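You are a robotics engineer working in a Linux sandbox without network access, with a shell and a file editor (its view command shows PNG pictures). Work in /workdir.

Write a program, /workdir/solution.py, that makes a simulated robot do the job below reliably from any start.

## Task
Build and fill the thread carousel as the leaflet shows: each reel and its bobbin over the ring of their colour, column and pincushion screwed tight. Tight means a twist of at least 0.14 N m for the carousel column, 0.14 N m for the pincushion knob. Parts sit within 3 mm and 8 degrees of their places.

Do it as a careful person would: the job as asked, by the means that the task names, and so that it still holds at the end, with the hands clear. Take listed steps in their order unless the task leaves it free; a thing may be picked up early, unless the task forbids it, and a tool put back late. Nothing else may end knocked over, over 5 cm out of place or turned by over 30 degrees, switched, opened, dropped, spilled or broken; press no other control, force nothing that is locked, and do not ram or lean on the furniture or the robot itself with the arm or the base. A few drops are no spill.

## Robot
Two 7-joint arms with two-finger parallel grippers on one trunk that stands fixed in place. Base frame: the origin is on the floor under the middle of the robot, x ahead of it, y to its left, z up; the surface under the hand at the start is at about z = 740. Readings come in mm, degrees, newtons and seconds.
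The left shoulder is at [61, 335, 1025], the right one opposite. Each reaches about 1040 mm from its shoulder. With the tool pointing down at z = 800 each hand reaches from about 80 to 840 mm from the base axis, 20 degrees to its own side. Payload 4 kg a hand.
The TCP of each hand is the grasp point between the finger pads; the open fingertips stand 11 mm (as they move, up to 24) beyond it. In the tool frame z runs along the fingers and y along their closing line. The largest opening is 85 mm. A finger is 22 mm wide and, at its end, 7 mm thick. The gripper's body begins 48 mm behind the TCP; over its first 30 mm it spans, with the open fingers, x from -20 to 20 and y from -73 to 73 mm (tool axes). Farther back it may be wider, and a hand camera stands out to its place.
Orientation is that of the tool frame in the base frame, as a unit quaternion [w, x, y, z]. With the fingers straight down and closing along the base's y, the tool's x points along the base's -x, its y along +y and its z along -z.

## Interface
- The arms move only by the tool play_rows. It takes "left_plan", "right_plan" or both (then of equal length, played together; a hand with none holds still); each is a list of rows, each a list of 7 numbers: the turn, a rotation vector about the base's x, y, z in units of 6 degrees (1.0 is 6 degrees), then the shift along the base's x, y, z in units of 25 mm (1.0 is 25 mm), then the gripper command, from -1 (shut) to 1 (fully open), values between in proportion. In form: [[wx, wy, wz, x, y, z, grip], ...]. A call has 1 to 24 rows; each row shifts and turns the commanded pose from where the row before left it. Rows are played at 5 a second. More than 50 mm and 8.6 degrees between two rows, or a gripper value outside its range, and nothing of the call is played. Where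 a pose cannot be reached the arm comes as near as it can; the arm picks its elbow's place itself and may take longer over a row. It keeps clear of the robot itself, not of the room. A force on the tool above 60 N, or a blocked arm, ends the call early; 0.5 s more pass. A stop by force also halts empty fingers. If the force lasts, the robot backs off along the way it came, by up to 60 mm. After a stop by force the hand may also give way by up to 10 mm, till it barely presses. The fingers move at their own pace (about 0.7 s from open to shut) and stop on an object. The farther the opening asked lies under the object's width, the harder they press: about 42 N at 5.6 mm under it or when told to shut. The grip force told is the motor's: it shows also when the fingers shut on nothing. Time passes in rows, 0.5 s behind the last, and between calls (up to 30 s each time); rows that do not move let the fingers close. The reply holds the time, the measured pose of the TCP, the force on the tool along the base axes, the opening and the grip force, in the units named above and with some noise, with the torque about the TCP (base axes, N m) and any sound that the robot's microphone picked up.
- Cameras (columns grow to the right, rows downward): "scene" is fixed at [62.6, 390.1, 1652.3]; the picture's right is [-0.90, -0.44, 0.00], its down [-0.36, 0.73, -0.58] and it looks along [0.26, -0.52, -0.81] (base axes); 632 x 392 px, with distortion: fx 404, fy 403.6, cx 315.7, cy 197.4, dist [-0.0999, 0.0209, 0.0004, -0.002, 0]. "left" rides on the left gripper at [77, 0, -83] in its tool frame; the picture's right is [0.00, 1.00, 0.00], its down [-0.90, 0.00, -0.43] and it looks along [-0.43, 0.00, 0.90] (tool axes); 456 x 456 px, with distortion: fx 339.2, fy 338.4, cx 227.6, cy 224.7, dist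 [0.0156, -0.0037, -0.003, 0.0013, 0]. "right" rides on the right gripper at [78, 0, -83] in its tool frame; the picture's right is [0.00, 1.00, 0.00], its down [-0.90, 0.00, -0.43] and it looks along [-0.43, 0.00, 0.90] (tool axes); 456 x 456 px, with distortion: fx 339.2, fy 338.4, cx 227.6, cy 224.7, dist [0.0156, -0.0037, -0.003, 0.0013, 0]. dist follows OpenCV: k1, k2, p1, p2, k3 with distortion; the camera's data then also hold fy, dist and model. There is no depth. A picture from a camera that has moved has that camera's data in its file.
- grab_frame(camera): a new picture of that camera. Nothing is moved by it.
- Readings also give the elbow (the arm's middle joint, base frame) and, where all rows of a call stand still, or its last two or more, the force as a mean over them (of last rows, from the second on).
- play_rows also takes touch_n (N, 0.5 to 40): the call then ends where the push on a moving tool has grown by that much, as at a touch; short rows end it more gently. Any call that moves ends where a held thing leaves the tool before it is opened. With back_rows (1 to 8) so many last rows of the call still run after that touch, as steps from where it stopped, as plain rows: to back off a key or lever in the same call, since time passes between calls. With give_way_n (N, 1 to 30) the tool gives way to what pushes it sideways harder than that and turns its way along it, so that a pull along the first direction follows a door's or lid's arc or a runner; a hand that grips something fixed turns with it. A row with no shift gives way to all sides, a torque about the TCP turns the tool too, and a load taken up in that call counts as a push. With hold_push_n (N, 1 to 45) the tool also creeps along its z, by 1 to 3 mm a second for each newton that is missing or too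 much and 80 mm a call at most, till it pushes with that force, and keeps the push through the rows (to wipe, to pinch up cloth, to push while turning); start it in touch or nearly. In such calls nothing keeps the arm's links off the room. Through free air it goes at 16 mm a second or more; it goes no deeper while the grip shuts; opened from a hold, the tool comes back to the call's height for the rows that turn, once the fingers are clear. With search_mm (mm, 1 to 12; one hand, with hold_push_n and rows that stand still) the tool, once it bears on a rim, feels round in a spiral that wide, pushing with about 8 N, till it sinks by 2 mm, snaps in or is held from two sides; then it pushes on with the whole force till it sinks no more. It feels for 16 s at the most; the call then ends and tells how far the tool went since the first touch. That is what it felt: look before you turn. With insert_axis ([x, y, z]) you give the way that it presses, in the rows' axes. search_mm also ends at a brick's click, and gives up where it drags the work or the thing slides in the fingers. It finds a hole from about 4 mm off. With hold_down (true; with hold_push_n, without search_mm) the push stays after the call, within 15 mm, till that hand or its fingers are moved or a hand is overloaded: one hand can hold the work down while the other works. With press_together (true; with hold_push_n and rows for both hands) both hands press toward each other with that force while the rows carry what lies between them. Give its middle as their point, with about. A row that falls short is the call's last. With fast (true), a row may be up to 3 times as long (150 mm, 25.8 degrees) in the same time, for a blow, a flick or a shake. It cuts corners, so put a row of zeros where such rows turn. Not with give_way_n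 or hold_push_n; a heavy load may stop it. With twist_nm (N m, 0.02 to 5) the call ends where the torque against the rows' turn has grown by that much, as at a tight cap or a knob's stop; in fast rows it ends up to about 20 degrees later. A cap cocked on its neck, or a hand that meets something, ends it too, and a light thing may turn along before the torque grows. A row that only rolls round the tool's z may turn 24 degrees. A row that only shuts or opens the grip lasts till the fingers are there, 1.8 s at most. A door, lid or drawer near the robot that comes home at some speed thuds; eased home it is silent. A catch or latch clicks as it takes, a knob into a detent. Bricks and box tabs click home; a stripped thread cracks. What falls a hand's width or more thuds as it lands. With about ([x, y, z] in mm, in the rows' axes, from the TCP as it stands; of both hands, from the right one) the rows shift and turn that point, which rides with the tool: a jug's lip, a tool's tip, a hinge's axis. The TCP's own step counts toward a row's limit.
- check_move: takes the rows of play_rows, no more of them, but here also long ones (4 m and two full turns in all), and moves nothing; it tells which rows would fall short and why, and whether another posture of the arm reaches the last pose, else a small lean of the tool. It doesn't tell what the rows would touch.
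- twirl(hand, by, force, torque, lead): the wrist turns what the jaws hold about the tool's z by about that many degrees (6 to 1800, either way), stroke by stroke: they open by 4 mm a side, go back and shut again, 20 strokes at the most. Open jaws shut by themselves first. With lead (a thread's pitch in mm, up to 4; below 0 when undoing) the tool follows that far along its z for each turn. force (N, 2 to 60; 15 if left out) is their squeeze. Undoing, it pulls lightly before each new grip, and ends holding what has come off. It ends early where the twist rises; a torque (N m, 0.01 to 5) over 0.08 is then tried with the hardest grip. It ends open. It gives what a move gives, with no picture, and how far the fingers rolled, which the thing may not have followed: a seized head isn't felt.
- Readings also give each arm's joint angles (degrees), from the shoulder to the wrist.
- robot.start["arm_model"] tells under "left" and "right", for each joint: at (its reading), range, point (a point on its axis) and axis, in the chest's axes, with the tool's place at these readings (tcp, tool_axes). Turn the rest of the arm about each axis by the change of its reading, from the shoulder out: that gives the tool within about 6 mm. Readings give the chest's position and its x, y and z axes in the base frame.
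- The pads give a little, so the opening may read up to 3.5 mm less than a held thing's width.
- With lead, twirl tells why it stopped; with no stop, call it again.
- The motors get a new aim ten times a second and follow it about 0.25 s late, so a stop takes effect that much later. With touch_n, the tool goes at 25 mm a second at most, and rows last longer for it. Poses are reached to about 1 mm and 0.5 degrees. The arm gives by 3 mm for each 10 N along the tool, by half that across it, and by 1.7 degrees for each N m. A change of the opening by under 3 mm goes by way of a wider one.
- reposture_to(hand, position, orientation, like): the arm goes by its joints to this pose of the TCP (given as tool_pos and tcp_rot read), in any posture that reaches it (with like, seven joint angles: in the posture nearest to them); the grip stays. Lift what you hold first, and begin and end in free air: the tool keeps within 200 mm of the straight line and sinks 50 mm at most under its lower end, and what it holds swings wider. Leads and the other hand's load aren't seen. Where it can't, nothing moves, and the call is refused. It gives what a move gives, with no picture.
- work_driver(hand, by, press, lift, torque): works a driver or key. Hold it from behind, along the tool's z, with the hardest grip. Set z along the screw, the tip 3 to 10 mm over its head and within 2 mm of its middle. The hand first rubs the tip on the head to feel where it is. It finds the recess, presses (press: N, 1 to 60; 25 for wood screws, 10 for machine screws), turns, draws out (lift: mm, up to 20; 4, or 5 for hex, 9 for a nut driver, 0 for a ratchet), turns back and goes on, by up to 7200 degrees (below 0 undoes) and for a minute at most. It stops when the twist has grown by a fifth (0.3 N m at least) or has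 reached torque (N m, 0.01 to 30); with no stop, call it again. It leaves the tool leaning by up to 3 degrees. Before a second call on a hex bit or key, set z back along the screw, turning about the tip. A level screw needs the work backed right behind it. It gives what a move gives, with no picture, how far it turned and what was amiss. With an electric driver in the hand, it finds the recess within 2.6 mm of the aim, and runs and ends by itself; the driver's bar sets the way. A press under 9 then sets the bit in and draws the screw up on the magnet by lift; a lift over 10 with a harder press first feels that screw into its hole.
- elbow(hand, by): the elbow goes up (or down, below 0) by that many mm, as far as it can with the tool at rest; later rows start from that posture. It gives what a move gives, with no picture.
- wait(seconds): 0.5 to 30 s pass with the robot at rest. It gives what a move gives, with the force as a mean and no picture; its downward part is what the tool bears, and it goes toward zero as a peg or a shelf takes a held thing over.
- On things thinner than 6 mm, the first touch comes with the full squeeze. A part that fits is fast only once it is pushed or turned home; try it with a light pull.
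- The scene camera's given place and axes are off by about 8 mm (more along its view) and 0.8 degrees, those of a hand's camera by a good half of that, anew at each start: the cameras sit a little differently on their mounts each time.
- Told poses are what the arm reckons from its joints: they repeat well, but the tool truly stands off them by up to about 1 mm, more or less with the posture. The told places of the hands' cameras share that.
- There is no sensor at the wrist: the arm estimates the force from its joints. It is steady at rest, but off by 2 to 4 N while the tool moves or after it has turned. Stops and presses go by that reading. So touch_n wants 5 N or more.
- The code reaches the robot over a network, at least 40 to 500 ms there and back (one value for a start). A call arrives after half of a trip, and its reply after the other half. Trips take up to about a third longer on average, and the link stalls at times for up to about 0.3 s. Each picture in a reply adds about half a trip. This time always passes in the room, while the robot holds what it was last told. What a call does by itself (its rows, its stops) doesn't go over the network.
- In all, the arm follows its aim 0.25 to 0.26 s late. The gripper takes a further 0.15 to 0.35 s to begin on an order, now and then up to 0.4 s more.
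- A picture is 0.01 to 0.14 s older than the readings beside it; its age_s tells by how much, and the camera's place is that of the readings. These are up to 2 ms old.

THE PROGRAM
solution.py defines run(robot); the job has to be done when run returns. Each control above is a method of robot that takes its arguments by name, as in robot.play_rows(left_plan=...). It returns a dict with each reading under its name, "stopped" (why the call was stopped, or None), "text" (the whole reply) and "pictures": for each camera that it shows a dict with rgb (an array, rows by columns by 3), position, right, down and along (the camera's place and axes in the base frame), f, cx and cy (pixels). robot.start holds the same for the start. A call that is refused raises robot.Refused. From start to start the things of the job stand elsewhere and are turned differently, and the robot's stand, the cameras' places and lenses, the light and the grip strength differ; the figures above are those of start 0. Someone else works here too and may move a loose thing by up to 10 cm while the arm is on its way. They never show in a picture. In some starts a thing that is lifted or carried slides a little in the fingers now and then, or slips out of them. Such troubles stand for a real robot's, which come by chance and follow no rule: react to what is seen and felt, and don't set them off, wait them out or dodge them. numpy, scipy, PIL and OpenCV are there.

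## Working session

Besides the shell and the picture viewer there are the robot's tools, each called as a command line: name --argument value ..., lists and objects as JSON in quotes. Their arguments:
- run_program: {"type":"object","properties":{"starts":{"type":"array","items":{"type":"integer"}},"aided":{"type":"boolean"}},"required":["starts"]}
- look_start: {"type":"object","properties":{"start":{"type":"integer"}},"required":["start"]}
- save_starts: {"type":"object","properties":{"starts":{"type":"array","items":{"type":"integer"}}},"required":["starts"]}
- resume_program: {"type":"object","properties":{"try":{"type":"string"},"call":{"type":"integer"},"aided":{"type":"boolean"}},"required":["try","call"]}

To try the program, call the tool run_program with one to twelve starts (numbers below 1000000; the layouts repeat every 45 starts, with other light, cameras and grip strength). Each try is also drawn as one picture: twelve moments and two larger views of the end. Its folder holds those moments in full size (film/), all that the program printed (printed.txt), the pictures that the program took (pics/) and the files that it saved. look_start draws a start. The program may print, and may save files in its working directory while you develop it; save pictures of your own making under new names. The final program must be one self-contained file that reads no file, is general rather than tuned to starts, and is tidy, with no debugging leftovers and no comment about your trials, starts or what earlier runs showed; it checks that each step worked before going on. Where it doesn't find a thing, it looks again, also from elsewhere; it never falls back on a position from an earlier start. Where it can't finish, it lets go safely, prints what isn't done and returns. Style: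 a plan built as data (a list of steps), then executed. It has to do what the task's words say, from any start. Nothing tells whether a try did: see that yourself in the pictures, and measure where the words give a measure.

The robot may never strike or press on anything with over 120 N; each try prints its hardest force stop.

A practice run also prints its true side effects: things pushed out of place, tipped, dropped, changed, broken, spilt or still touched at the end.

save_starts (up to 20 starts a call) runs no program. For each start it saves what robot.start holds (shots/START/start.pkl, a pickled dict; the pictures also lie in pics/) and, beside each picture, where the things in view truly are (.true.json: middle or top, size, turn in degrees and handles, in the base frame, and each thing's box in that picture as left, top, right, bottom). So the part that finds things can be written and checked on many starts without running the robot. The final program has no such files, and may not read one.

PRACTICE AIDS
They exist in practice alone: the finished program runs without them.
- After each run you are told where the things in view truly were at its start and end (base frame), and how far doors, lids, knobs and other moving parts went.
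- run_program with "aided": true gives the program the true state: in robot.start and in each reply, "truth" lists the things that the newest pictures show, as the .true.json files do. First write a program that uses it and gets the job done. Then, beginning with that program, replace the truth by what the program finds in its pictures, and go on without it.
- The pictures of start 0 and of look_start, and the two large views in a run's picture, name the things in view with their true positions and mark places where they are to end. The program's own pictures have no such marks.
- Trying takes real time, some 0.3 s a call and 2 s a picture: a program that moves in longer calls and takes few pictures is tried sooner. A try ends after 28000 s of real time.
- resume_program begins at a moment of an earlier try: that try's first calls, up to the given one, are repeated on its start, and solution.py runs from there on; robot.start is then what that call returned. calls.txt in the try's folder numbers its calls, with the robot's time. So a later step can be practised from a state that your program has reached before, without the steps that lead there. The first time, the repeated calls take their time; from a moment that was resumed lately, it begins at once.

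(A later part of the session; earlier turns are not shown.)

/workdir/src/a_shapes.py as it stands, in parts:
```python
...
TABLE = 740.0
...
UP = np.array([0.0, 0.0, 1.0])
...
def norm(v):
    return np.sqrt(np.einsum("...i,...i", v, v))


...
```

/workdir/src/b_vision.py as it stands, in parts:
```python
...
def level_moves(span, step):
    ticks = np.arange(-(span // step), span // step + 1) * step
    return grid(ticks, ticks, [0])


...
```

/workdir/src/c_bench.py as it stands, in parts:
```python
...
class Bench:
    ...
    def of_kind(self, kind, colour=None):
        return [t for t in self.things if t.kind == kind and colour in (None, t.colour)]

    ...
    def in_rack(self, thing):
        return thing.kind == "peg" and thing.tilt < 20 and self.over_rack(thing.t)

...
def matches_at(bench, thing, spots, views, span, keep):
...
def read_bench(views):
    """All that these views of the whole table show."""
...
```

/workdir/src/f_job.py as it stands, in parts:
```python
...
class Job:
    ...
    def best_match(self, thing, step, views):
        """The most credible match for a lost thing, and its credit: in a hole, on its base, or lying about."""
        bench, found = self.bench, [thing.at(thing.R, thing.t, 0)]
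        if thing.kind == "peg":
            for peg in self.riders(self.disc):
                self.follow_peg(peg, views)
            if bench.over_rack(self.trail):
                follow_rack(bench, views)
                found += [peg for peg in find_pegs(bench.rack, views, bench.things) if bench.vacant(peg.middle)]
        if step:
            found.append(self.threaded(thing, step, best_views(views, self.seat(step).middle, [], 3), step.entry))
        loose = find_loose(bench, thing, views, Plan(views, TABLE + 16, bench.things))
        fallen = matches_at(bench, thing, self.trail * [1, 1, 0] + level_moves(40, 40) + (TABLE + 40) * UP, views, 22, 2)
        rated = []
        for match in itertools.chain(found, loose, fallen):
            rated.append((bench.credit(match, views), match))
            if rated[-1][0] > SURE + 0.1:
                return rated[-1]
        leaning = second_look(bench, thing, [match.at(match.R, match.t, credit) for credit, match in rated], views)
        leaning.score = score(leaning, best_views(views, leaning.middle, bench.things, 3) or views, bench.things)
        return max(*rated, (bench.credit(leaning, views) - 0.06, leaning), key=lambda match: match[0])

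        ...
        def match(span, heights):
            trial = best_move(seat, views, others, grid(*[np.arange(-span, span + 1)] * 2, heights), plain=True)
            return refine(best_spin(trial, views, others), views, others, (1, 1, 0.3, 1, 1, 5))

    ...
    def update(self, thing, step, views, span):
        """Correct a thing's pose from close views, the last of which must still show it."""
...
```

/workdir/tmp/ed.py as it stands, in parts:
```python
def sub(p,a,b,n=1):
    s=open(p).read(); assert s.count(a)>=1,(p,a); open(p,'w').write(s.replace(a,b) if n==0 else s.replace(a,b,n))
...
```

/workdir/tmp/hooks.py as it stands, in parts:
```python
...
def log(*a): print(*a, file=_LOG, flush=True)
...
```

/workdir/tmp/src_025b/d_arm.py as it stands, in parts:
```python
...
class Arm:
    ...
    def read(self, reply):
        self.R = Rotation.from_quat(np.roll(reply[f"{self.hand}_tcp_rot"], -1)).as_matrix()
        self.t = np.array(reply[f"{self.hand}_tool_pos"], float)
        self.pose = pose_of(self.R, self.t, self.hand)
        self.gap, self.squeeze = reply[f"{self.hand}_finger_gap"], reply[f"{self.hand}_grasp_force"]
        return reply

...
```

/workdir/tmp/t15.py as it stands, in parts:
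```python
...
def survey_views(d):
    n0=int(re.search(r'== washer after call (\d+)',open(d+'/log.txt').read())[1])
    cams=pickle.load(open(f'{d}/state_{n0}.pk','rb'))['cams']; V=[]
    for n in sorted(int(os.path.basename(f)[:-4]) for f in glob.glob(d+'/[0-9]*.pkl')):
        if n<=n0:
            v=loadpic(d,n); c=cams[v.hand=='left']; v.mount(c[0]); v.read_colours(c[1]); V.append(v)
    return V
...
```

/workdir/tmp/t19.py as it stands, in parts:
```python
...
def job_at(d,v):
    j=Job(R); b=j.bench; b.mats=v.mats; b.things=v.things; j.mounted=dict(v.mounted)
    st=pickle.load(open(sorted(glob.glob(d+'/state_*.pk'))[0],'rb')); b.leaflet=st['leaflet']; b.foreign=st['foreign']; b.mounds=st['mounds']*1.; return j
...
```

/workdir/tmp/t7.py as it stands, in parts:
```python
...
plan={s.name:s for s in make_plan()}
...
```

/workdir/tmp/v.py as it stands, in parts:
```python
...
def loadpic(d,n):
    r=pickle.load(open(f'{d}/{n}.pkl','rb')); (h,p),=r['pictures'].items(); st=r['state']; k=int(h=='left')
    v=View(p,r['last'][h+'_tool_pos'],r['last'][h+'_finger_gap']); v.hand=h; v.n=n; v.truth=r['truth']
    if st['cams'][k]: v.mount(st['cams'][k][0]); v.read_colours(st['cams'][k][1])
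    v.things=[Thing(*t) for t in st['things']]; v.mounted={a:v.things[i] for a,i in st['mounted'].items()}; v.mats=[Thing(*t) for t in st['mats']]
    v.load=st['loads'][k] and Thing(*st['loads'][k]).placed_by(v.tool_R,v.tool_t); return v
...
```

```bash
cd /workdir && sed -n 301,580p src/f_job.py
```

```text
        return offset[2] if norm(offset[:2]) < 5 and thing.tilt < 7 and offset[2] > -4 else np.inf

    def choose(self, thing, step, arm=None):
        """How to bring a thing straight to its seat, or else to a free spot from where that can be done."""
        arms = {a: 0 if arm in (a, None) else 4 for a in self.arms}
        max_lean = 0 if step.twist else 90 if step.kind == "peg" else 30

        def onward(source, arms):
            return best_transfer(self.bench, arms, source, [self.seat(step)], step.entry + 10, max_lean,
                                 step.kind == "small tier", thing)

        direct = None if step.twist and thing.tilt > 7 else onward(thing, arms)
        if direct and direct.cost < 25:
            return direct, True
        spots = free_spots(self.bench, thing)
        upright = [thing.at(np.eye(3), spot) for spot in spots if step.kind != "peg"]
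        goals = [goal for goal in upright if onward(goal, dict.fromkeys(self.arms, 0))]
        staged = goals and best_transfer(self.bench, arms, thing, goals, 30, 74)
        if direct and not (staged and staged.cost < direct.cost):
            return direct, True
        if not staged:
            tipped = [resting(thing, tilted(direction, share * thing.shape.safe_tilt), goal.t, goal.t[2])
                      for goal in goals[:3] for direction in (0, 90, 180, 270) for share in (0.5, 1)]
            staged = best_transfer(self.bench, arms, thing, tipped, 30, 90)
        if not staged and thing.shape.can_lie:
            lying = [pose for spot in spots[:4] for pose in rest_poses(thing, spot, [spot[2]], [90])
                     if abs(pose.axis[1]) > 0.95]
            staged = best_transfer(self.bench, arms, thing, lying, 30, 180)
        if not staged:
            self.bench.widen()
            self.bench.things.remove(thing)
            raise Mishap(f"there is no way to take the {thing}")
        return staged, False

    def size_up(self, thing, step):
        """Look closely at a thing, till a hand stands ready over it with a way to take it that still holds."""
        transfer, direct = self.choose(thing, step)
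        arm, views = None, []
        for _ in range(5):
            ready = ready_pose(transfer.pick)
            if transfer.arm is not arm:
                arm, compass = transfer.arm, transfer.pick.pose[5]
                if direct and not sight_gap(transfer, step):
                    mouth = self.seat(step).t + step.entry * UP
                    self.insist_on_base([self.look_at(arm, mouth, transfer.place.pose[5] + side, 160)
                                         for side in (60, 0)], step)
                compass += 70 if compass < bearing(thing.t - SHOULDERS[arm.hand]) else -70
                views = [self.look_at(arm, thing.middle, compass, 150 + thing.size, [eye_of(ready)])]
            else:
                if not self.space.clear(ready[None], cloud_of(arm), 6):
                    arm.set_fingers(thing.shape.grip[0] + self.bench.play)
                self.travel(arm, ready)
                views.append(arm.look())
            self.update(thing, step, views[-3:], 18 if len(views) == 1 else 5)
            transfer, direct = self.choose(thing, step, arm)
            if len(views) > 1 and transfer.arm is arm and norm(ready_pose(transfer.pick) - arm.pose) < 25:
                break
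        return transfer, direct

    # ------------------------------------------------------------ handling things

    def grip(self, thing, transfer):
        arm, grasp = transfer.arm, transfer.pick
        width, ready = thing.shape.grip[0], ready_pose(grasp)
        arm.set_fingers(width + self.bench.play)
        if norm(ready - arm.pose) > 25:
            self.travel(arm, ready)
        arm.source = grasp
        arm.follow(line(arm.pose, ready - 14 * RISE, 8))
        if arm.feel_toward(grasp.pose, 7) and arm.t[2] - grasp.pose[2] > 2:
            raise Mishap(f"the fingers met something on the way to the {thing}")
        arm.set_fingers(width - (6 if thing.kind == "thimble" else 14))
        if not arm.holds(thing):
            self.bench.decoys.append(grasp.thing.at(grasp.thing.R, grasp.thing.t))
            raise Mishap(f"the fingers missed the {thing}")
        load = grasp.thing.seen_from(arm.R, arm.t)
        arm.load = load.about_middle(aligning(load.axis, load.axis * [1, 0, 1]) @ load.R, load.middle * [1, 0, 1])
        self.bench.things.remove(thing)

    def take_aim(self, transfer, step, check_load):
        """Hover over the seat; look at the held thing and, from two sides, at what it goes onto."""
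        arm, seat, gap = transfer.arm, self.seat(step).t, sight_gap(transfer, step)
        hover = transfer.place.pose + np.r_[seat - transfer.place.thing.t + (step.entry + (gap or 15)) * UP, 0, 0, 0]
        turns = turn(np.array([[55], [-55], [35], [-35]]) * UP)
        aside = pose_of(turns @ axes_of(hover), seat + turns @ (hover[:3] - seat), arm.hand)
        costs = strain(aside, arm.hand) + shunned(arm, aside) + (aside[:, 5] - hover[5]) ** 2 / 1e4 + [0, 0, 1, 1]
        costs += [0 if self.space.clear(pose[None], cloud_of(arm), 4) else np.inf for pose in aside]
        views = []
        for pose in [aside[costs.argmin()], hover] if gap and costs.min() < 4 else [hover]:
            self.travel(arm, within_reach(pose[None], arm.hand)[0])
            views.append(arm.look())
        if check_load:
            arm.check_load(views)
        for view in views:
            view.load = arm.load.placed_by(view.tool_R, view.tool_t)
        if gap:
            self.insist_on_base(views, step)

    def insert(self, arm, step, aim):
        """Lower the held thing gently onto its base, setting a leaning peg upright; tell whether it went on."""
        base, seat = self.mounted[step.base], self.seat(step).t + aim
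        mouth = base.t + base.R @ (step.seat + step.entry * UP) + aim
        if arm.carried.tilt > 20:
            raise Mishap(f"the {step.name} sits askew in the fingers")
        arm.follow(line(arm.pose, arm.pose_for(UP, mouth + 12 * UP), 10))
        marks = [mouth + 3 * UP, mouth - 7 * UP, seat + max(step.entry - 15, 0) * UP, seat - 3 * UP]
        arm.play(through([arm.pose, *(arm.pose_for(UP, mark) for mark in marks)], 5), touch_n=6)
        for _ in range(3):
            offset = arm.carried.t - seat
            if offset[2] > step.home:
                centred = arm.pose - np.r_[offset[:2], 0, 0, 0, 0] * (offset[2] < step.entry - 5)
                arm.press(np.linspace(arm.pose, centred, 10), 8)
            if arm.carried.t[2] - seat[2] > offset[2] - 2:
                break
        return arm.carried.t[2] - seat[2] < np.clip(step.entry / 2 - 1.5, step.home, 15)

    def catch_thread(self, arm):
        """Give the held thing its first turn, pressing; tell whether it then stands a light pull."""
        arm.press(np.tile(arm.pose, (4, 1)), 5)
        arm.press(line(arm.pose, arm.pose - 80 * ROLL, 5, 10), 5)
        height = arm.t[2]
        arm.play(line(arm.pose, arm.pose + 7 * RISE, 1.5), touch_n=14)
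        if arm.t[2] > height + 1.5:
            return False
        arm.press(np.tile(arm.pose, (4, 1)), 2)
        return True

    def fit(self, transfer, step):
        arm = transfer.arm
        for k, aim in enumerate(AIMS):
            self.take_aim(transfer, step, check_load=step.kind != "peg" or k == 4)
            if self.insert(arm, step, aim) and (not step.twist or self.catch_thread(arm)):
                return
            arm.play(line(arm.pose, arm.pose + 15 * RISE, 5))
        raise Mishap(f"the {step.name} does not go on")

    def screw(self, arm, step):
        """Screw the held thing down; tell whether it stood up to the twist, also when tried once more."""
        for _ in range(7):
            reply = arm.read(self.robot.twirl(hand=arm.hand, by=1800, force=25, torque=step.twist, lead=PITCH))
            if "torque asked for" in (reply["stopped"] or "") and abs(reply["fingers rolled"]) < 30:
                return True
            if arm.gap < arm.load.shape.grip[0] - 8:
                raise Mishap(f"the {step.name} came off")
        return False

    def set_down(self, transfer):
        arm, goal = transfer.arm, transfer.place.thing
        self.travel(arm, transfer.place.pose + 30 * RISE)
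        arm.check_load([arm.look()])
        arm.follow(line(arm.pose, arm.pose_for(goal.axis, goal.t + 10 * UP), 8))
        arm.feel_toward(arm.pose_for(goal.axis, goal.t - 4 * UP), 5)

    def let_go(self, arm, thing):
        thing.take_pose(arm.carried)
        self.trail = thing.middle
        self.bench.things.append(thing)
        for peg in self.bench.of_kind("peg"):
            if thing.kind == "reel" and norm(thing.t - peg.point(10)) < 6:
                peg.R = np.eye(3)
        arm.load = arm.source = None
        arm.set_fingers(thing.shape.grip[0] + self.bench.play)
        arm.play(within_reach(line(arm.pose, ready_pose(Grasp(0, arm.pose, thing)), 10), arm.hand))

    def is_seated(self, arm, thing, step):
        """Look whether a thing sits where it should."""
        views = [arm.look()]
        self.follow_carousel(views, step)
        found = self.threaded(thing, step, views, step.entry if step.twist else thing.t[2] - self.seat(step).t[2])
        thing.take_pose(found)
        self.carousel_in_doubt = found.score < SEEN
        return found.score > SEEN and self.over_seat(found, step) < 2.5

    def recover(self, thing):
        """Put back what a hand still holds, and take the hands away."""
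        for arm in self.arms:
            if arm.source:
                arm.set_fingers(arm.opening)
                if arm.load and arm.holds(thing):
                    self.put_back(arm, thing)
                else:
                    if arm.load:
                        thing.take_pose(arm.carried)
                        self.trail = thing.middle
                    arm.load = arm.source = None
                    arm.set_fingers(max(arm.gap, thing.shape.grip[0]) + self.bench.play)
                    arm.play(within_reach(line(arm.pose, arm.pose + 40 * RISE, 10), arm.hand))
            self.park(arm)

    def put_back(self, arm, thing):
        try:
            self.travel(arm, ready_pose(arm.source))
            goal = arm.source.pose - 3 * RISE
        except self.troubles:
            goal = arm.pose + (TABLE - arm.t[2]) * RISE
        if not arm.holds(thing):
            raise Mishap(f"the {thing} slipped out of the fingers")
        arm.feel_toward(goal, 6)
        if norm(arm.t - arm.source.pose[:3]) < 4:
            arm.load = arm.source.thing.seen_from(arm.R, arm.t)
        self.let_go(arm, thing)

    # ------------------------------------------------------------ the steps

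    def attempt(self, thing, step):
        """Bring a thing one move nearer to its seat; tell whether it sits there now.

        A thing that is seen to sit there already is felt with the fingers, to make sure.
        """
        if self.carousel_in_doubt:
            self.find_carousel()
        if thing not in self.bench.things:
            self.search(thing, step)
        transfer, direct = self.size_up(thing, step)
        arm, height = transfer.arm, self.over_seat(thing, step)
        self.grip(thing, transfer)
        if height < 2.5 and not step.twist:
            self.let_go(arm, thing)
            return True
        if not (step.twist and direct and height < 8):
            if arm.feel_toward(arm.pose + 20 * RISE, 14):
                raise Mishap(f"the {thing} does not come up")
            if not direct:
                self.set_down(transfer)
                self.let_go(arm, thing)
                return False
            self.fit(transfer, step)
        tight = not step.twist or self.screw(arm, step)
        self.let_go(arm, thing)
        return self.is_seated(arm, thing, step) and tight

    def carry_out(self, step, thing):
        self.trail, self.sweeps, self.bench.leeway, self.bench.decoys = thing.middle, 0, 0, []
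        troubled = False
        for _ in range(ATTEMPTS):
            try:
                if troubled:
                    self.recover(thing)
                troubled = False
                if self.attempt(thing, step):
                    self.mounted[step.name] = thing
                    return
            except self.troubles as trouble:
                print(f"{step.name}: {trouble}")
                troubled = True
                if self.sweeps == SWEEPS and thing not in self.bench.things and not any(a.source for a in self.arms):
                    break
        self.recover(thing)
        raise Mishap(f"the {step.name} could not be fitted")

    def review(self, steps):
        """Look the carousel over from three sides, and do again the steps whose parts are in doubt."""
        views = self.look_round(self.disc.t + 70 * UP, (-100, 0, 100), 260)
        if not self.follow_carousel(views, steps[-1]):
            self.find_carousel()
        doubtful = [step for step in steps if step.kind in steps[-1].review
                    and self.threaded(self.mounted[step.name], step, views, 0).score < DOUBTFUL - 0.1]
        for step in doubtful:
            self.carry_out(step, self.mounted.pop(step.name))


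def run(robot):
    job, plan = Job(robot), make_plan()
    try:
        job.survey()
        for count, step in enumerate(plan, 1):
            job.carry_out(step, job.part(step.kind, step.colour))
            if step.review:
                job.review(plan[:count])
    except job.troubles as trouble:
        print(f"Stopped: {trouble}.")
    for arm in job.arms:
        with contextlib.suppress(*job.troubles):
            job.park(arm)
    missing = [step.name for step in plan if step.name not in job.mounted]
    print("Not done: " + ", ".join(missing) if missing else "The carousel is built and filled.")
```

```bash
cd /workdir && cat tmp/t15.py; echo ------; cat tmp/t19.py; echo ------; cat tmp/v.py; echo -----; cat tmp/t29.py; echo ----; cat tmp/ed.py; cat tmp/mkdrop.sh; cat tmp/drop.py; python3 tmp/mk.py final; awk 'length>120{print FILENAME": "FNR}' src/*.py; python3 -m pyflakes solution.py
```

```text
exec(open('/workdir/tmp/v.py').read().split("if __name__")[0])
import re
def survey_views(d):
    n0=int(re.search(r'== washer after call (\d+)',open(d+'/log.txt').read())[1])
    cams=pickle.load(open(f'{d}/state_{n0}.pk','rb'))['cams']; V=[]
    for n in sorted(int(os.path.basename(f)[:-4]) for f in glob.glob(d+'/[0-9]*.pkl')):
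        if n<=n0:
            v=loadpic(d,n); c=cams[v.hand=='left']; v.mount(c[0]); v.read_colours(c[1]); V.append(v)
    return V
def top_map(V,b):
    P=Plan(V,TABLE+5); tot=np.zeros((len(P.points),3))
    for v,c in P.layers: tot[c]+=sample(v.rgb,v.project(P.points[c]))
    im=tot.reshape(*CELLS.shape[:2],3)/np.maximum(P.cover,1)[...,None]
    im[b.foreign>0]=im[b.foreign>0]*.6+[100,0,100]; m=b.before_leaflet(CELLS+(TABLE+10)*UP)<8; im[m]=im[m]*.6+[0,100,100]
    im=cv2.resize(im.astype(np.uint8)[...,::-1],None,fx=2,fy=2)
    for t in b.things: i,j=cell_of(t.middle); cv2.circle(im,(int(j)*2,int(i)*2),int(t.shape.radius/1.5)+2,(0,0,255))
    return im[::-1,::-1]
if __name__=='__main__' and sys.argv[0].endswith('t15.py'):
    ims=[]
    for d in sys.argv[1:]:
        V=survey_views(d); b=read_bench(V); ims.append(top_map(V,b)); print(d,len(b.things))
    sheet(ims,min(2,len(ims)))
------
import sys
exec(open('/workdir/tmp/t7.py').read().split("if __name__=='__main__'")[0])
def job_at(d,v):
    j=Job(R); b=j.bench; b.mats=v.mats; b.things=v.things; j.mounted=dict(v.mounted)
    st=pickle.load(open(sorted(glob.glob(d+'/state_*.pk'))[0],'rb')); b.leaflet=st['leaflet']; b.foreign=st['foreign']; b.mounds=st['mounds']*1.; return j
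if sys.argv[0].endswith('t19.py'):
  for d in args[1:]:
    out=[]
    for l in open(d+'/log.txt'):
        m=re.match(r'  follow_carousel \(\(([^)]*)\), ([a-z ]+)\) -> (\w+) .* spin (\S+)',l)
        if m and re.search(args[0],m[2]):
            vs=[loadpic(d,int(x.strip()[1:])) for x in m[1].split(',')]; j=job_at(d,vs[-1]); t0=time.time()
            up=j.mounted.get('small tier'); s0=bearing(up.R[:,0]) if up else 0; l0=bearing(j.disc.R[:,0])
            r=j.follow_carousel(vs,plan[m[2]])
            out.append('%d:%s%.1f/%.1f/%.1f(%.1fs)'%(vs[-1].n,'' if r else 'LOST',bearing(j.disc.R[:,0])-l0,float(m[4])-l0,wrap(bearing(up.R[:,0])-s0) if up else 0,time.time()-t0))
    print(d[-3:],' '.join(out),flush=True)
------
"""v.py rundir n[:half[:cx:cy]] ... : pictures with the state's outlines (state of the NEXT picture if n is followed by +)"""
exec(open('/workdir/tmp/dev.py').read())
def loadpic(d,n):
    r=pickle.load(open(f'{d}/{n}.pkl','rb')); (h,p),=r['pictures'].items(); st=r['state']; k=int(h=='left')
    v=View(p,r['last'][h+'_tool_pos'],r['last'][h+'_finger_gap']); v.hand=h; v.n=n; v.truth=r['truth']
    if st['cams'][k]: v.mount(st['cams'][k][0]); v.read_colours(st['cams'][k][1])
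    v.things=[Thing(*t) for t in st['things']]; v.mounted={a:v.things[i] for a,i in st['mounted'].items()}; v.mats=[Thing(*t) for t in st['mats']]
    v.load=st['loads'][k] and Thing(*st['loads'][k]).placed_by(v.tool_R,v.tool_t); return v
def draw(v,things,half=228,c=(228,228),size=456):
    k=size/2/half; c=np.array(c,float)
    im=cv2.warpAffine(v.rgb[:,:,::-1].astype(np.uint8),np.array([[k,0,(half-c[0])*k],[0,k,(half-c[1])*k]]),(size,size),flags=cv2.INTER_CUBIC)
    for t in things:
        for u in outline(t,v,[o for o in things+v.things if norm(o.t-t.t)>8]).pixels: cv2.circle(im,tuple(np.round((u-c+half)*k).astype(int)),0,(255,0,255),-1)
    cv2.putText(im,str(v.n),(2,14),0,.5,(0,255,255)); return im
if __name__=='__main__' and sys.argv[0].endswith('/v.py'):
    ims=[]
    for a in sys.argv[2:]:
        bare=a.endswith('b'); a=[int(x) for x in a.rstrip('b').split(':')]; v=loadpic(sys.argv[1],a[0])
        ims.append(draw(v,[] if bare else v.things+[v.load]*bool(v.load),*(a[1:2]),*([a[2:]] if a[2:] else [])))
    sheet(ims,min(3,len(ims)))
-----
exec(open('/workdir/tmp/t19.py').read().split("if sys.argv[0].endswith('t19")[0])
for d in sorted(glob.glob('/workdir/runs/02[35]_start*'))[int(args[0])::2]:
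    L=open(d+'/log.txt').read()
    m=re.search(r'follow_carousel \(\((v\d+, v\d+, v\d+)\), third thimble.*\n  review',L)
    if not m: continue
    vs=[loadpic(d,int(x.strip()[1:])) for x in m[1].split(',')]; j=job_at(d,vs[-1]); j.follow_carousel(vs,plan['third thimble']); out={}
    for n,st in plan.items():
        if st.kind in ('reel','bobbin','thimble','knob','small tier'):
            t=j.mounted[n]; f=j.threaded(t,st,vs,0); out.setdefault(st.kind,[]).append('%.2f'%f.score)
            if st.kind=='bobbin':
                ghost=f.at(f.R,f.t+11.5*UP); out.setdefault('ghost',[]).append('%.2f'%refine(best_spin(best_move(ghost,vs,j.bench.things,level_moves(4,1)),vs,j.bench.things),vs,j.bench.things,(1,1,.3,1,1,5)).score)
    print(d[-3:],' '.join(k+':'+','.join(v) for k,v in out.items()),'q',[round(float(score(j.disc.swung(a*UP),vs,j.bench.besides(j.disc))),2) for a in (0,90,180,270)],flush=True)
----
def sub(p,a,b,n=1):
    s=open(p).read(); assert s.count(a)>=1,(p,a); open(p,'w').write(s.replace(a,b) if n==0 else s.replace(a,b,n))
def between(p,a,b,new):
    s=open(p).read(); i=s.index(a); j=s.index(b,i) if b else len(s); open(p,'w').write(s[:i]+new+s[j:])
A,B,C,D,E,F=('/workdir/src/'+x for x in ('a_shapes.py','b_vision.py','c_bench.py','d_arm.py','e_planner.py','f_job.py'))
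H='/workdir/tmp/hooks.py'
# mkdrop.sh "dict" stop [state]
cd /workdir; python3 -c "import sys; open('tmp/x_drop.py','w').write(open('tmp/drop.py').read().replace('%s',sys.argv[1]))" "$1"; python3 tmp/mk.py "${3:--}" "$2" tmp/x_drop.py

# ======== fault injection (development only)
DROP_P = %s
_rng = np.random.default_rng()
_plan = {'left': None}
_grip0, _play0, _carry0 = Job.grip, Arm.play, Job.carry_out
def _grip1(job, thing, transfer):
    _grip0(job, thing, transfer)
    _plan['left'] = int(_rng.uniform(6, 30)) if _plan.pop('armed', False) else None
Job.grip = _grip1
def _play1(arm, way, **opt):
    k = _plan['left']
    if not arm.load or k is None or 'hold_push_n' in opt or opt.get('touch_n') in (5, 6):
        if opt.get('touch_n') in (5, 6): _plan['left'] = None
        return _play0(arm, way, **opt)
    if k >= len(way):
        _plan['left'] -= len(way); return _play0(arm, way, **opt)
    _plan['left'] = None
    if k > 20: _play0(arm, way[:k - 20]); way = way[k - 20:]; k = 20
    rows = arm.rows(way[:k + 3])
    for r in rows[k:]: r[6] = min(2 * (arm.load.shape.grip[0] + 6) / WIDE - 1, 1)
    arm.read(arm.robot.play_rows(**{arm.hand + '_plan': rows}))
    log('  DROP', arm.load, arm.carried.middle)
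    arm.set_fingers(arm.opening)
    raise Mishap("drop")
Arm.play = _play1
def _carry1(job, step, thing):
    if step.base not in job.mounted or step.kind == 'small tier' and 'yellow peg' not in job.mounted: return
    _plan['armed'] = _rng.random() < DROP_P.get(step.kind, 0.5)
    try: _carry0(job, step, thing)
    except Mishap as e: log('FAILED', e); print('FAILED', e)
Job.carry_out = _carry1
src/f_job.py: 183
python3.13: No module named pyflakes
```

```bash
cd /workdir && python3 - <<'E'
exec(open('tmp/ed.py').read())
sub(F,"""        fallen = matches_at(bench, thing, self.trail * [1, 1, 0] + level_moves(40, 40) + (TABLE + 40) * UP, views, 22, 2)
""","""        fallen = matches_at(bench, thing, np.r_[self.trail[:2], TABLE + 40] + level_moves(40, 40), views, 22, 2)
""")
E
cat tmp/dev.py; head -30 tmp/t7.py
cat > tmp/t32.py <<'E'
exec(open('/workdir/tmp/t15.py').read().split("if __name__=='__main__' and sys.argv[0].endswith('t15")[0])
import time
for d in sys.argv[1:]:
    V=survey_views(d); t0=time.process_time(); b=read_bench(V); dt=time.process_time()-t0
    tr={}
    for v in V:
        for x in v.truth:
            if 'peg' in x['name'] and 'centre' in x: tr[tuple(np.round(x['centre'],0))]=x
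    out=[]
    for p in b.of_kind('peg'):
        c=min(tr.values(),key=lambda x:norm(np.array(x['centre'])-p.middle)) if tr else None
        out.append('%.2f t%.0f/%s e%s'%(p.score,p.tilt,c and c['tilt'],c and (p.middle-c['centre']).round(1)))
    print(d[-3:],len(V),len(b.things),'%.0fs'%dt,' | '.join(out),flush=True)
E
(python3 tmp/t32.py runs/025_start2{29,33,35,36} > tmp/o1 2>&1 &  python3 tmp/t32.py runs/025_start2{40,41,42,43} > tmp/o2 2>&1; wait); cat tmp/o1 tmp/o2
```

```text
import sys,glob,os,pickle,time
exec(''.join(open(f).read() for f in sorted(glob.glob('/workdir/src/[a-%s]_*.py'%os.environ.get('UPTO','z')))))
np.set_printoptions(suppress=True,linewidth=190,precision=1)
def loadrun(d):
    V=[];T={}
    for f in sorted(glob.glob(d+'/[0-9]*.pkl'),key=lambda f:int(os.path.basename(f)[:-4])):
        r=pickle.load(open(f,'rb'))
        for h,p in r['pictures'].items():
            v=View(p,r['last'][h+'_tool_pos'],r['last'][h+'_finger_gap']);v.hand=h;v.tag=r.get('tag');v.raw=p['rgb'];V.append(v)
        tr=r.get('truth',[]); tr=tr['things'] if isinstance(tr,dict) else tr
        for t in tr: T[t['name'],tuple(np.round(np.array(t['centre'])/8))]=t
    cal={}
    for h in ('right','left'):
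        W=[v for v in V if v.hand==h]; cal[h]=e,w=calibrate([v for v in W if v.boxes[0,0,1]>40][:10])
        for v in W: v.mount(e); v.read_colours(w)
    return V,list(T.values()),cal
def crop(view,things,others=(),size=200,c=None,half=None):
    t=things[0]; c=view.project(t.middle if c is None else c); h=half or (t.size+6)*view.scale(t.middle); k=size/2/h
    im=cv2.warpAffine(view.rgb[:,:,::-1].astype(np.uint8),np.array([[k,0,(h-c[0])*k],[0,k,(h-c[1])*k]]),(size,size),flags=cv2.INTER_CUBIC)
    for t,col in zip(things,[(255,0,255),(0,255,0),(255,255,0)]*9):
        for u in outline(t,view,[o for o in others if o is not t]).pixels: cv2.circle(im,tuple(np.round((u-c+h)*k).astype(int)),0 if size<250 else 1,col,-1)
    t=things[0]; cv2.putText(im,f'{t} {t.score:.2f} t{t.tilt:.0f}',(2,11),0,.38,(0,255,255)); return im
def sheet(ims,cols,f='/workdir/tmp/a.png'):
    ims=list(ims)
    while len(ims)%cols: ims.append(np.zeros_like(ims[0]))
    cv2.imwrite(f,np.vstack([np.hstack(ims[i:i+cols]) for i in range(0,len(ims),cols)]))
NAMES={'foot':'foot','washer':'washer','large tier':'large','small tier':'small','peg':'peg','reel':'cotton','bobbin':'bobbin','thimble':'thimble'}
def truth_err(t,T):
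    c=[x for x in T if NAMES.get(t.kind,'?') in x['name']]
    if not c: return None
    x=min(c,key=lambda x:norm(x['centre']-t.middle)); return t.middle-x['centre'],min(x['tilt'],180-x['tilt']) if t.shape.reversible else x['tilt']
"""offline: plans for dropped things"""
import sys; args=sys.argv[1:]
exec(open('/workdir/tmp/v.py').read().split("if __name__")[0])
import re,time
plan={s.name:s for s in make_plan()}
class R:
    Refused=KeyError
    start={f'{h}_{k}':v for h,y in (('left',502),('right',-502)) for k,v in dict(tcp_rot=[0,1,0,0],tool_pos=[330,y,1040],finger_gap=85,grasp_force=0).items()}
def job_of(f):
    d=pickle.load(open(f,'rb')); j=Job(R); b=j.bench
    b.mats=[Thing(*t) for t in d['mats']]; b.things=[Thing(*t) for t in d['things']]; b.leaflet=d['leaflet']; b.foreign=d['foreign']; b.mounds=d['mounds']*1.0
    j.mounted={k:b.things[i] for k,i in d['mounted'].items()}; return j
def show(tr,direct): return '%s %s c%.0f pick %s place %s'%(tr.arm.hand[0],'direct' if direct else 'staged',tr.cost,tr.pick.pose.round().astype(int),tr.place.pose.round().astype(int)[2:])
def state_for(d,name):
    return f"{d}/state_{re.search('== '+name+r' after call (\d+)',open(d+'/log.txt').read())[1]}.pk"
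if __name__=='__main__' and sys.argv[0].endswith('t7.py'):
    rng=np.random.default_rng(int(args[4]) if args[4:] else 0)
    for d in args[2].split(','):
      for k in range(int(args[3])):
        j=job_of(state_for(d,args[0])); st=plan[args[0]]; t=j.part(st.kind,st.colour)
        for _ in range(999):
            spot=(t.t+j.disc.t)/2+np.r_[rng.uniform(-120,120,2),0]; spot[2]=750; fl=j.bench.floors(spot,t.size,t)
            ps=list(rest_poses(t,spot,fl[:1],[int(args[1])])); p=ps[rng.integers(len(ps))]
            pts=p.shape.bodies[0].skin[0]@p.R.T+p.t
            if len(fl)==1 and fl[0]<750 and min(o.distance(pts).min() for o in j.bench.besides(t))>2 and j.bench.vacant(spot+30*UP): break
        t.take_pose(p); t0=time.time()
        try:
            print(t.middle.round(),round(bearing(t.axis)),end=': ')
            for _ in range(4):
                tr,direct=j.choose(t,st); t.take_pose(tr.place.thing); print('%s%.0f[%.0f,%.0f]>%.0f'%(tr.arm.hand[0],tr.cost,norm(tr.pick.pose[3:5]),norm(tr.place.pose[3:5]),t.tilt),end=' ')
229 16 22 30s 1.20 t1/0 e[ 0.7  0.2 -0.4] | 1.20 t1/0 e[-0.4 -0.6 -0.4] | 1.15 t2/0 e[-0.3 -1.4 -0.4] | 1.09 t1/0 e[-0.2 -1.2 -0.4]
233 16 22 25s 1.31 t1/0 e[-2.3  0.6 -0.5] | 1.30 t0/0 e[-1.8  0.7 -0.5] | 1.28 t0/0 e[-1.7  0.8 -0.5] | 1.27 t1/0 e[-2.2  0.7 -0.5]
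235 16 22 32s 1.26 t0/0 e[ 0.7  0.2 -0.4] | 1.14 t0/0 e[ 0.6 -0.1 -0.4] | 1.15 t0/0 e[ 0.  -0.2 -0.4] | 1.23 t0/0 e[ 0.6 -0.1 -0.5]
236 16 22 45s 1.26 t1/0 e[-1.9  0.1 -0.9] | 1.17 t0/0 e[-1.  -0.  -0.9] | 1.14 t0/0 e[-0.9  0.1 -0.9] | 1.27 t0/0 e[-0.8  1.  -0.9]
240 16 22 24s 1.19 t0/0 e[-0.9  1.3 -0.7] | 1.22 t0/0 e[-0.5  0.5 -0.7] | 1.27 t0/0 e[-0.6  0.8 -0.7] | 1.28 t0/0 e[-0.5  0.5 -0.7]
Traceback (most recent call last):
  File "/workdir/tmp/t32.py", line 4, in <module>
    V=survey_views(d); t0=time.process_time(); b=read_bench(V); dt=time.process_time()-t0
  File "<string>", line 4, in survey_views
FileNotFoundError: [Errno 2] No such file or directory: 'runs/025_start241/log.txt'
```

```bash
cd /workdir && ls runs | tail -14; cat > tmp/t33.py <<'E'
exec(open('/workdir/tmp/t19.py').read().split("if sys.argv[0].endswith('t19")[0])
# replay 'update' for pegs
for d in args:
    step=None
    for l in open(d+'/log.txt'):
        m=re.match(r'== (.*) after',l)
        if m: step=plan[m[1]]
        m=re.match(r'  (?:! )?update \(<peg \[([^\]]*)\] tilt (\S+) s (\S+)>, [a-z ]+, \(([^)]*)\), (\d+)\)',l)
        if m:
            vs=[loadpic(d,int(x.strip()[1:])) for x in m[4].split(',')]; j=job_at(d,vs[-1]); at=np.array(m[1].split(),float)
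            cand=[t for t in j.bench.of_kind('peg') if t not in j.mounted.values()]
            if not cand: continue
            t=min(cand,key=lambda t:norm(t.t-at))
            if not j.bench.in_rack(t): continue
            t0=time.process_time()
            try: j.update(t,step,vs,int(m[5])); ok=''
            except Mishap as e: ok='LOST'
            c=[x for v in vs[::-1] for x in v.truth if 'peg' in x['name'] and 'centre' in x and norm(np.array(x['centre'])-t.middle)<25]
            print(d[-3:],vs[-1].n,len(vs),ok,'s%.2f'%t.score,'tilt %.1f'%t.tilt,(c[0]['tilt'],(t.middle-c[0]['centre']).round(1)) if c else None,'%.1fs'%(time.process_time()-t0),flush=True)
E
(python3 tmp/t33.py runs/025_start2{29,33,35} > tmp/o1 2>&1 &  python3 tmp/t33.py runs/025_start2{36,40,43} > tmp/o2 2>&1; wait); cat tmp/o1 tmp/o2
```

```text
024_start241
024_start245
025_start229
025_start233
025_start235
025_start236
025_start240
025_start242
025_start243
025_start247
025_start248
025_start250
025_start252
025_start255
229 163 1  s1.17 tilt 1.1 (4, array([-1. , -2.5, -0.4])) 0.4s
229 166 2  s1.26 tilt 0.5 (4, array([-1.2, -2.7, -0.4])) 1.0s
229 237 1  s0.99 tilt 4.9 (6, array([-3.4,  1.2, -0.6])) 0.5s
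229 240 2  s1.07 tilt 4.8 (6, array([-3.4,  1.1, -0.5])) 1.1s
229 264 1  s1.16 tilt 4.4 (0, array([-2.6, -2.8, -0.5])) 0.5s
229 267 2  s1.21 tilt 1.6 (0, array([-1.4, -0.5, -0.4])) 1.0s
229 348 1  s1.12 tilt 3.8 (0, array([-0.8, -2.8, -0.5])) 0.5s
229 351 2  s1.22 tilt 2.6 (0, array([-0.6, -1.6, -0.5])) 1.0s
233 162 1  s1.22 tilt 0.9 (0, array([-1.4, -1.4, -0.5])) 0.5s
233 165 2  s1.31 tilt 0.7 (0, array([-1.4, -1.2, -0.5])) 0.9s
233 196 1  s1.19 tilt 3.9 (0, array([-4.4, -0.8, -0.6])) 0.5s
233 199 2  s1.28 tilt 2.9 (0, array([-3.8, -0.3, -0.6])) 0.9s
233 222 1 LOST s0.00 tilt 0.3 None 0.4s
233 323 1  s1.21 tilt 2.4 (0, array([-1. , -2.2, -0.6])) 0.4s
233 326 2  s1.18 tilt 1.6 (0, array([-0.2,  0.7, -0.5])) 0.9s
233 346 1  s1.14 tilt 2.7 (0, array([-1.5, -2. , -0.6])) 0.4s
233 349 2  s1.22 tilt 0.6 (0, array([-1.1, -0.3, -0.5])) 0.8s
233 380 1  s1.19 tilt 3.3 (0, array([-1.8, -1.6, -0.6])) 0.4s
233 383 2  s1.30 tilt 1.2 (0, array([-1.6, -0.5, -0.6])) 0.8s
233 560 1 LOST s0.00 tilt 0.2 None 0.4s
235 121 1  s1.19 tilt 2.9 (0, array([-0.4, -2.2, -0.5])) 0.4s
235 124 2  s1.28 tilt 1.2 (0, array([-0.2, -1.1, -0.5])) 0.9s
235 245 1  s1.15 tilt 2.4 (0, array([-0.3, -1.3, -0.5])) 0.5s
235 248 2  s1.27 tilt 2.0 (0, array([-0.3, -1.1, -0.5])) 0.9s
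235 268 1  s1.17 tilt 1.4 (0, array([-1.9,  0.4, -0.5])) 0.5s
235 271 2  s1.26 tilt 1.3 (0, array([-1.8,  0.4, -0.5])) 0.9s
235 321 1  s1.17 tilt 2.0 (0, array([-0.3,  2.1, -0.5])) 0.5s
235 324 2  s1.26 tilt 0.2 (0, array([ 0.2,  0.8, -0.5])) 0.8s
236 141 1  s1.15 tilt 2.6 (0, array([-0.8,  3.1, -1. ])) 0.5s
236 144 2  s1.25 tilt 2.7 (0, array([-0.8,  3.2, -1. ])) 0.9s
236 166 1  s1.11 tilt 3.2 (0, array([-1.8, -2.6, -1. ])) 0.5s
236 169 2  s1.13 tilt 0.2 (0, array([-1.1, -0.2, -0.9])) 1.0s
236 189 1  s1.10 tilt 2.6 (0, array([-3.1, -0.4, -1. ])) 0.5s
236 192 2  s1.18 tilt 2.5 (0, array([-3.3, -0.3, -1. ])) 1.0s
236 246 1  s0.97 tilt 1.1 (0, array([-1. , -1.8, -0.9])) 0.5s
236 249 2  s1.01 tilt 0.6 (0, array([-1. , -1.5, -0.9])) 1.0s
240 145 1  s1.13 tilt 3.1 (0, array([-3.3,  2.9, -0.8])) 0.5s
240 148 2  s1.22 tilt 2.8 (0, array([-3.3,  2.8, -0.8])) 0.8s
240 170 1  s1.14 tilt 2.5 (0, array([-1.1, -2.6, -0.8])) 0.5s
240 173 2  s1.24 tilt 1.7 (0, array([-0.9, -1.8, -0.8])) 0.8s
240 227 1  s1.16 tilt 1.2 (0, array([-0.5, -1.4, -0.7])) 0.5s
240 230 2  s1.27 tilt 1.1 (0, array([-0.6, -1.3, -0.7])) 0.9s
240 318 1  s1.14 tilt 2.3 (0, array([-1. , -2.1, -0.7])) 0.4s
240 321 2  s1.24 tilt 0.9 (0, array([-0.6, -1. , -0.7])) 0.8s
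243 130 1  s0.91 tilt 1.6 (0, array([ 0.2,  1.3, -0.4])) 0.4s
243 133 2  s0.91 tilt 0.6 (0, array([-0.3, -0.4, -0.4])) 0.8s
243 254 1  s1.17 tilt 2.4 (0, array([-0.5, -3.2, -0.5])) 0.5s
243 257 2  s1.27 tilt 2.6 (0, array([-0.6, -3.3, -0.5])) 0.9s
243 288 1  s1.09 tilt 3.9 (0, array([-2. ,  1.1, -0.5])) 0.5s
243 291 2  s1.19 tilt 3.4 (0, array([-1.8,  0.9, -0.5])) 0.9s
243 321 1  s1.19 tilt 2.0 (0, array([ 0.1, -3.3, -0.5])) 0.4s
243 324 2  s1.30 tilt 0.6 (0, array([ 0.2, -2.1, -0.4])) 0.8s
243 349 1  s1.17 tilt 1.2 (4, array([-0.5, -3.9, -0.4])) 0.4s
243 352 2  s1.27 tilt 3.2 (4, array([-0. , -1.8, -0.5])) 0.7s
```

```bash
cd /workdir && grep -h "update (<peg" runs/025_start2{33,36,40,43}/log.txt | cut -c1-170 | head -50; grep -n "best_lean" -A8 tmp/src_025/b_vision.py | head -40; grep -n "def update" -A18 tmp/src_025/f_job.py
```

```text
  update (<peg [657.8 -83.5 748.6] tilt 0.2 s 1.10>, green peg, (v162), 18) -> None  ERR [-1.1 -0.6 -0.4] tilt 0/0 cpu 0.0
  update (<peg [657.7 -83.6 748.6] tilt 0.2 s 1.18>, green peg, (v162, v165), 5) -> None  ERR [-1.2 -0.7 -0.4] tilt 0/0 cpu 0.1
  update (<peg [ 657.2 -142.8  748.5] tilt 0.0 s 1.03>, blue peg, (v196), 18) -> None  ERR [-1.8  0.3 -0.5] tilt 0/0 cpu 0.0
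  update (<peg [ 657.2 -142.7  748.5] tilt 0.0 s 1.12>, blue peg, (v196, v199), 5) -> None  ERR [-1.8  0.3 -0.5] tilt 0/0 cpu 0.1
  ! update (<peg [ 657.4 -142.9  787.9] tilt 0.3 s 1.12>, blue peg, (v222), 18) Mishap('the peg is not where it was')
  update (<peg [ 658.5 -203.8  748.4] tilt 0.2 s 1.08>, red peg, (v323), 18) -> None  ERR [-0.5 -0.7 -0.6] tilt 0/0 cpu 0.0
  update (<peg [ 658.4 -203.2  748.4] tilt 0.2 s 1.11>, red peg, (v323, v326), 5) -> None  ERR [-0.5 -0.1 -0.6] tilt 0/0 cpu 0.0
  update (<peg [ 657.9 -263.2  748.6] tilt 0.3 s 1.00>, yellow peg, (v346), 18) -> None  ERR [-0.9 -0.1 -0.4] tilt 0/0 cpu 0.0
  update (<peg [ 657.9 -263.2  748.6] tilt 0.3 s 1.11>, yellow peg, (v346, v349), 5) -> None  ERR [-1.  -0.  -0.4] tilt 0/0 cpu 0.0
  update (<peg [ 657.2 -264.6  764.5] tilt 0.0 s 0.76>, yellow peg, (v380), 18) -> None  ERR [-1.8 -1.6 15.5] tilt 0/0 cpu 0.0
  update (<peg [ 657.5 -263.3  764.5] tilt 0.0 s 0.85>, yellow peg, (v380, v383), 5) -> None  ERR [-1.5 -0.3 15.5] tilt 0/0 cpu 0.0
  ! update (<peg [ 657.4 -263.1  777.1] tilt 0.2 s 0.85>, yellow peg, (v560), 18) Mishap('the peg is not where it was')
  update (<peg [ 703.2 -285.6  751.6] tilt 90.0 s 1.21>, yellow peg, (v577), 18) -> None  ERR [-1.7  1.  -0.4] tilt 90/90 cpu 0.5
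  update (<peg [ 703.7 -285.7  751.4] tilt 89.7 s 1.25>, yellow peg, (v577, v580), 5) -> None  ERR [-1.1  0.9 -0.3] tilt 90/90 cpu 3.3
  update (<peg [ 508.8 -131.6  748. ] tilt 0.1 s 1.04>, green peg, (v141), 18) -> None  ERR [-0.1  1.4 -1. ] tilt 0/0 cpu 0.0
  update (<peg [ 508.8 -131.5  748. ] tilt 0.1 s 1.11>, green peg, (v141, v144), 5) -> None  ERR [-0.2  1.5 -1. ] tilt 0/0 cpu 0.1
  update (<peg [ 507.9 -193.5  748. ] tilt 0.1 s 1.00>, blue peg, (v166), 18) -> None  ERR [-1.  -0.5 -1. ] tilt 0/0 cpu 0.0
  update (<peg [ 507.8 -193.2  748. ] tilt 0.1 s 1.06>, blue peg, (v166, v169), 5) -> None  ERR [-1.1 -0.3 -1. ] tilt 0/0 cpu 0.1
  update (<peg [ 507.7 -252.8  748.4] tilt 0.1 s 0.97>, red peg, (v189), 18) -> None  ERR [-1.2  0.2 -0.6] tilt 0/0 cpu 0.0
  update (<peg [ 507.4 -252.8  748.4] tilt 0.1 s 1.04>, red peg, (v189, v192), 5) -> None  ERR [-1.5  0.2 -0.6] tilt 0/0 cpu 0.1
  update (<peg [502.7  50.7 743. ] tilt 90.0 s 1.08>, red peg, (v222), 18) -> None  ERR [ 0.  -0.8 -0. ] tilt 90/90 cpu 0.7
  update (<peg [502.7  50.7 743. ] tilt 90.0 s 1.13>, red peg, (v222, v225), 5) -> None  ERR [ 0.1 -0.8 -0. ] tilt 90/90 cpu 4.6
  update (<peg [ 508.1 -313.   748.1] tilt 0.2 s 0.91>, yellow peg, (v246), 18) -> None  ERR [-0.7 -1.1 -0.9] tilt 0/0 cpu 0.0
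  update (<peg [ 508.  -313.2  748.1] tilt 0.2 s 0.96>, yellow peg, (v246, v249), 5) -> None  ERR [-0.8 -1.2 -0.9] tilt 0/0 cpu 0.1
  ! update (<peg [508.9  89.8 743. ] tilt 90.0 s 0.94>, yellow peg, (v279), 18) Mishap('the peg is not where it was')
  ! update (<peg [281.2 -54.5 743. ] tilt 90.0 s 0.68>, yellow peg, (v333), 18) Mishap('the peg is not where it was')
  update (<peg [438.9 -70.4 779.7] tilt 90.0 s 0.57>, yellow peg, (v352), 18) -> None  cpu 0.4
  update (<peg [434.5 -66.1 796.2] tilt 131.5 s 0.74>, yellow peg, (v352, v356), 5) -> None  cpu 2.8
  update (<peg [445.3 -63.  787.9] tilt 123.8 s 0.65>, yellow peg, (v352, v356, v360), 5) -> None  cpu 3.8
  update (<peg [429.3 -51.3 781.7] tilt 90.0 s 0.54>, yellow peg, (v365), 18) -> None  cpu 0.5
  update (<peg [427.3 -59.7 781.7] tilt 90.0 s 0.58>, yellow peg, (v365, v369), 5) -> None  cpu 2.3
  update (<peg [424.1 -58.4 781.7] tilt 90.0 s 0.53>, yellow peg, (v393), 18) -> None  cpu 0.4
  update (<peg [422.6 -63.3 781.7] tilt 90.0 s 0.52>, yellow peg, (v393, v397), 5) -> None  cpu 2.5
  update (<peg [404.4 -58.9 781.7] tilt 90.0 s 0.50>, yellow peg, (v420), 18) -> None  cpu 0.4
  update (<peg [388.5 -54.  781.7] tilt 93.5 s 0.53>, yellow peg, (v420, v424), 5) -> None  cpu 3.2
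  update (<peg [441.  -32.3 778.7] tilt 0.0 s 0.53>, yellow peg, (v436), 18) -> None  ERR [-5.  -6.3 10.7] tilt 0/0 cpu 0.5
  update (<peg [445.  -27.1 778.7] tilt 0.0 s 0.61>, yellow peg, (v436, v439), 5) -> None  ERR [-1.  -1.1 10.7] tilt 0/0 cpu 1.1
  update (<peg [445.7 -26.3 778.7] tilt 0.0 s 0.61>, yellow peg, (v436, v439, v442), 5) -> None  ERR [-0.3 -0.3 10.7] tilt 0/0 cpu 1.6
  ! update (<peg [445.8 -26.3 784.7] tilt 0.1 s 0.61>, yellow peg, (v621), 18) Mishap('the peg is not where it was')
  update (<peg [425.7  87.2 768. ] tilt 6.0 s 0.76>, yellow peg, (v632), 18) -> None  ERR [-2.6  0.5 -0.2] tilt 6/6 cpu 0.3
  update (<peg [425.3  86.4 768.1] tilt 6.6 s 0.80>, yellow peg, (v632, v635), 5) -> None  ERR [-2.7  0.1 -0.2] tilt 7/6 cpu 0.7
  update (<peg [607.6 -31.8 748.1] tilt 0.1 s 1.01>, green peg, (v145), 18) -> None  ERR [-1.4  1.2 -0.9] tilt 0/0 cpu 0.0
  update (<peg [607.6 -31.8 748.1] tilt 0.1 s 1.10>, green peg, (v145, v148), 5) -> None  ERR [-1.3  1.3 -0.9] tilt 0/0 cpu 0.1
  update (<peg [608.4 -93.1 748.4] tilt 0.3 s 1.02>, blue peg, (v170), 18) -> None  ERR [-0.4 -1.  -0.6] tilt 0/0 cpu 0.0
  update (<peg [608.4 -92.7 748.4] tilt 0.3 s 1.12>, blue peg, (v170, v173), 5) -> None  ERR [-0.4 -0.7 -0.6] tilt 0/0 cpu 0.1
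  update (<peg [515.6  83.5 781.7] tilt 90.0 s 0.86>, blue peg, (v202), 18) -> None  ERR [-0.6  0.3 -0.3] tilt 90/90 cpu 0.7
  update (<peg [516.3  83.6 781.7] tilt 90.0 s 0.96>, blue peg, (v202, v206), 5) -> None  ERR [-0.5  0.3 -0.3] tilt 90/90 cpu 4.9
  update (<peg [ 608.7 -152.4  748.3] tilt 0.2 s 1.05>, red peg, (v227), 18) -> None  ERR [-0.1 -0.5 -0.7] tilt 0/0 cpu 0.0
  update (<peg [ 608.6 -152.6  748.3] tilt 0.2 s 1.14>, red peg, (v227, v230), 5) -> None  ERR [-0.2 -0.6 -0.7] tilt 0/0 cpu 0.0
  update (<peg [497.9  65.  781.7] tilt 90.0 s 0.79>, red peg, (v263), 18) -> None  ERR [-1.8  0.  -0.3] tilt 90/90 cpu 0.6
347:def best_lean(thing, hole, views, others):
348-    """The pose of a thing that stands loosely in a hole."""
349-    leans = [lean for lean in level_moves(6, 1) if norm(lean) < 5.7]
350-    rough = best_of(best_move(thing.at(turn(lean), hole), views, others, level_moves(1.4, 0.7)) for lean in leans)
351-    found = refine(rough, views, others, (1, 1, 0.1, 1, 1, 1), reaches=(2, 1.5))
352-    return found.at(aligning(UP, found.point(found.shape.height) - hole), hole)
353-
354-
355-def lift_off(thing, views, others):
180:    def update(self, thing, step, views, span):
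181-        """Correct a thing's pose from close views, the last of which must still show it."""
182-        bench, others = self.bench, self.bench.besides(thing)
183-        slack = ON_LEVEL if abs(wrap(thing.tilt, 90)) < 0.3 else (3, 3, 0.5, 1, 1, 10)
184-        found = [track(thing, views, others, span, slack)]
185-        if thing.kind != "peg" or thing.tilt > 20:
186-            found = [bench.settle(found[0], thing), locate(bench, thing, thing.middle, views, span, keep=5)]
187-        if norm((thing.t - self.seat(step).t)[:2]) < 20:
188-            found.append(self.threaded(thing, step, views, step.entry))
189-        found = second_look(bench, thing, found, views)
190-        if found.score < SEEN or score(found, views[-1:], others) < SEEN - 0.1:
191-            bench.things.remove(thing)
192-            raise Mishap(f"the {thing} is not where it was")
193-        thing.take_pose(found)
194-
195-    @property
196-    def disc(self):
197-        """The part by which the carousel's place and turn are best told."""
198-        return self.mounted.get("large tier", self.mounted["foot"])
```

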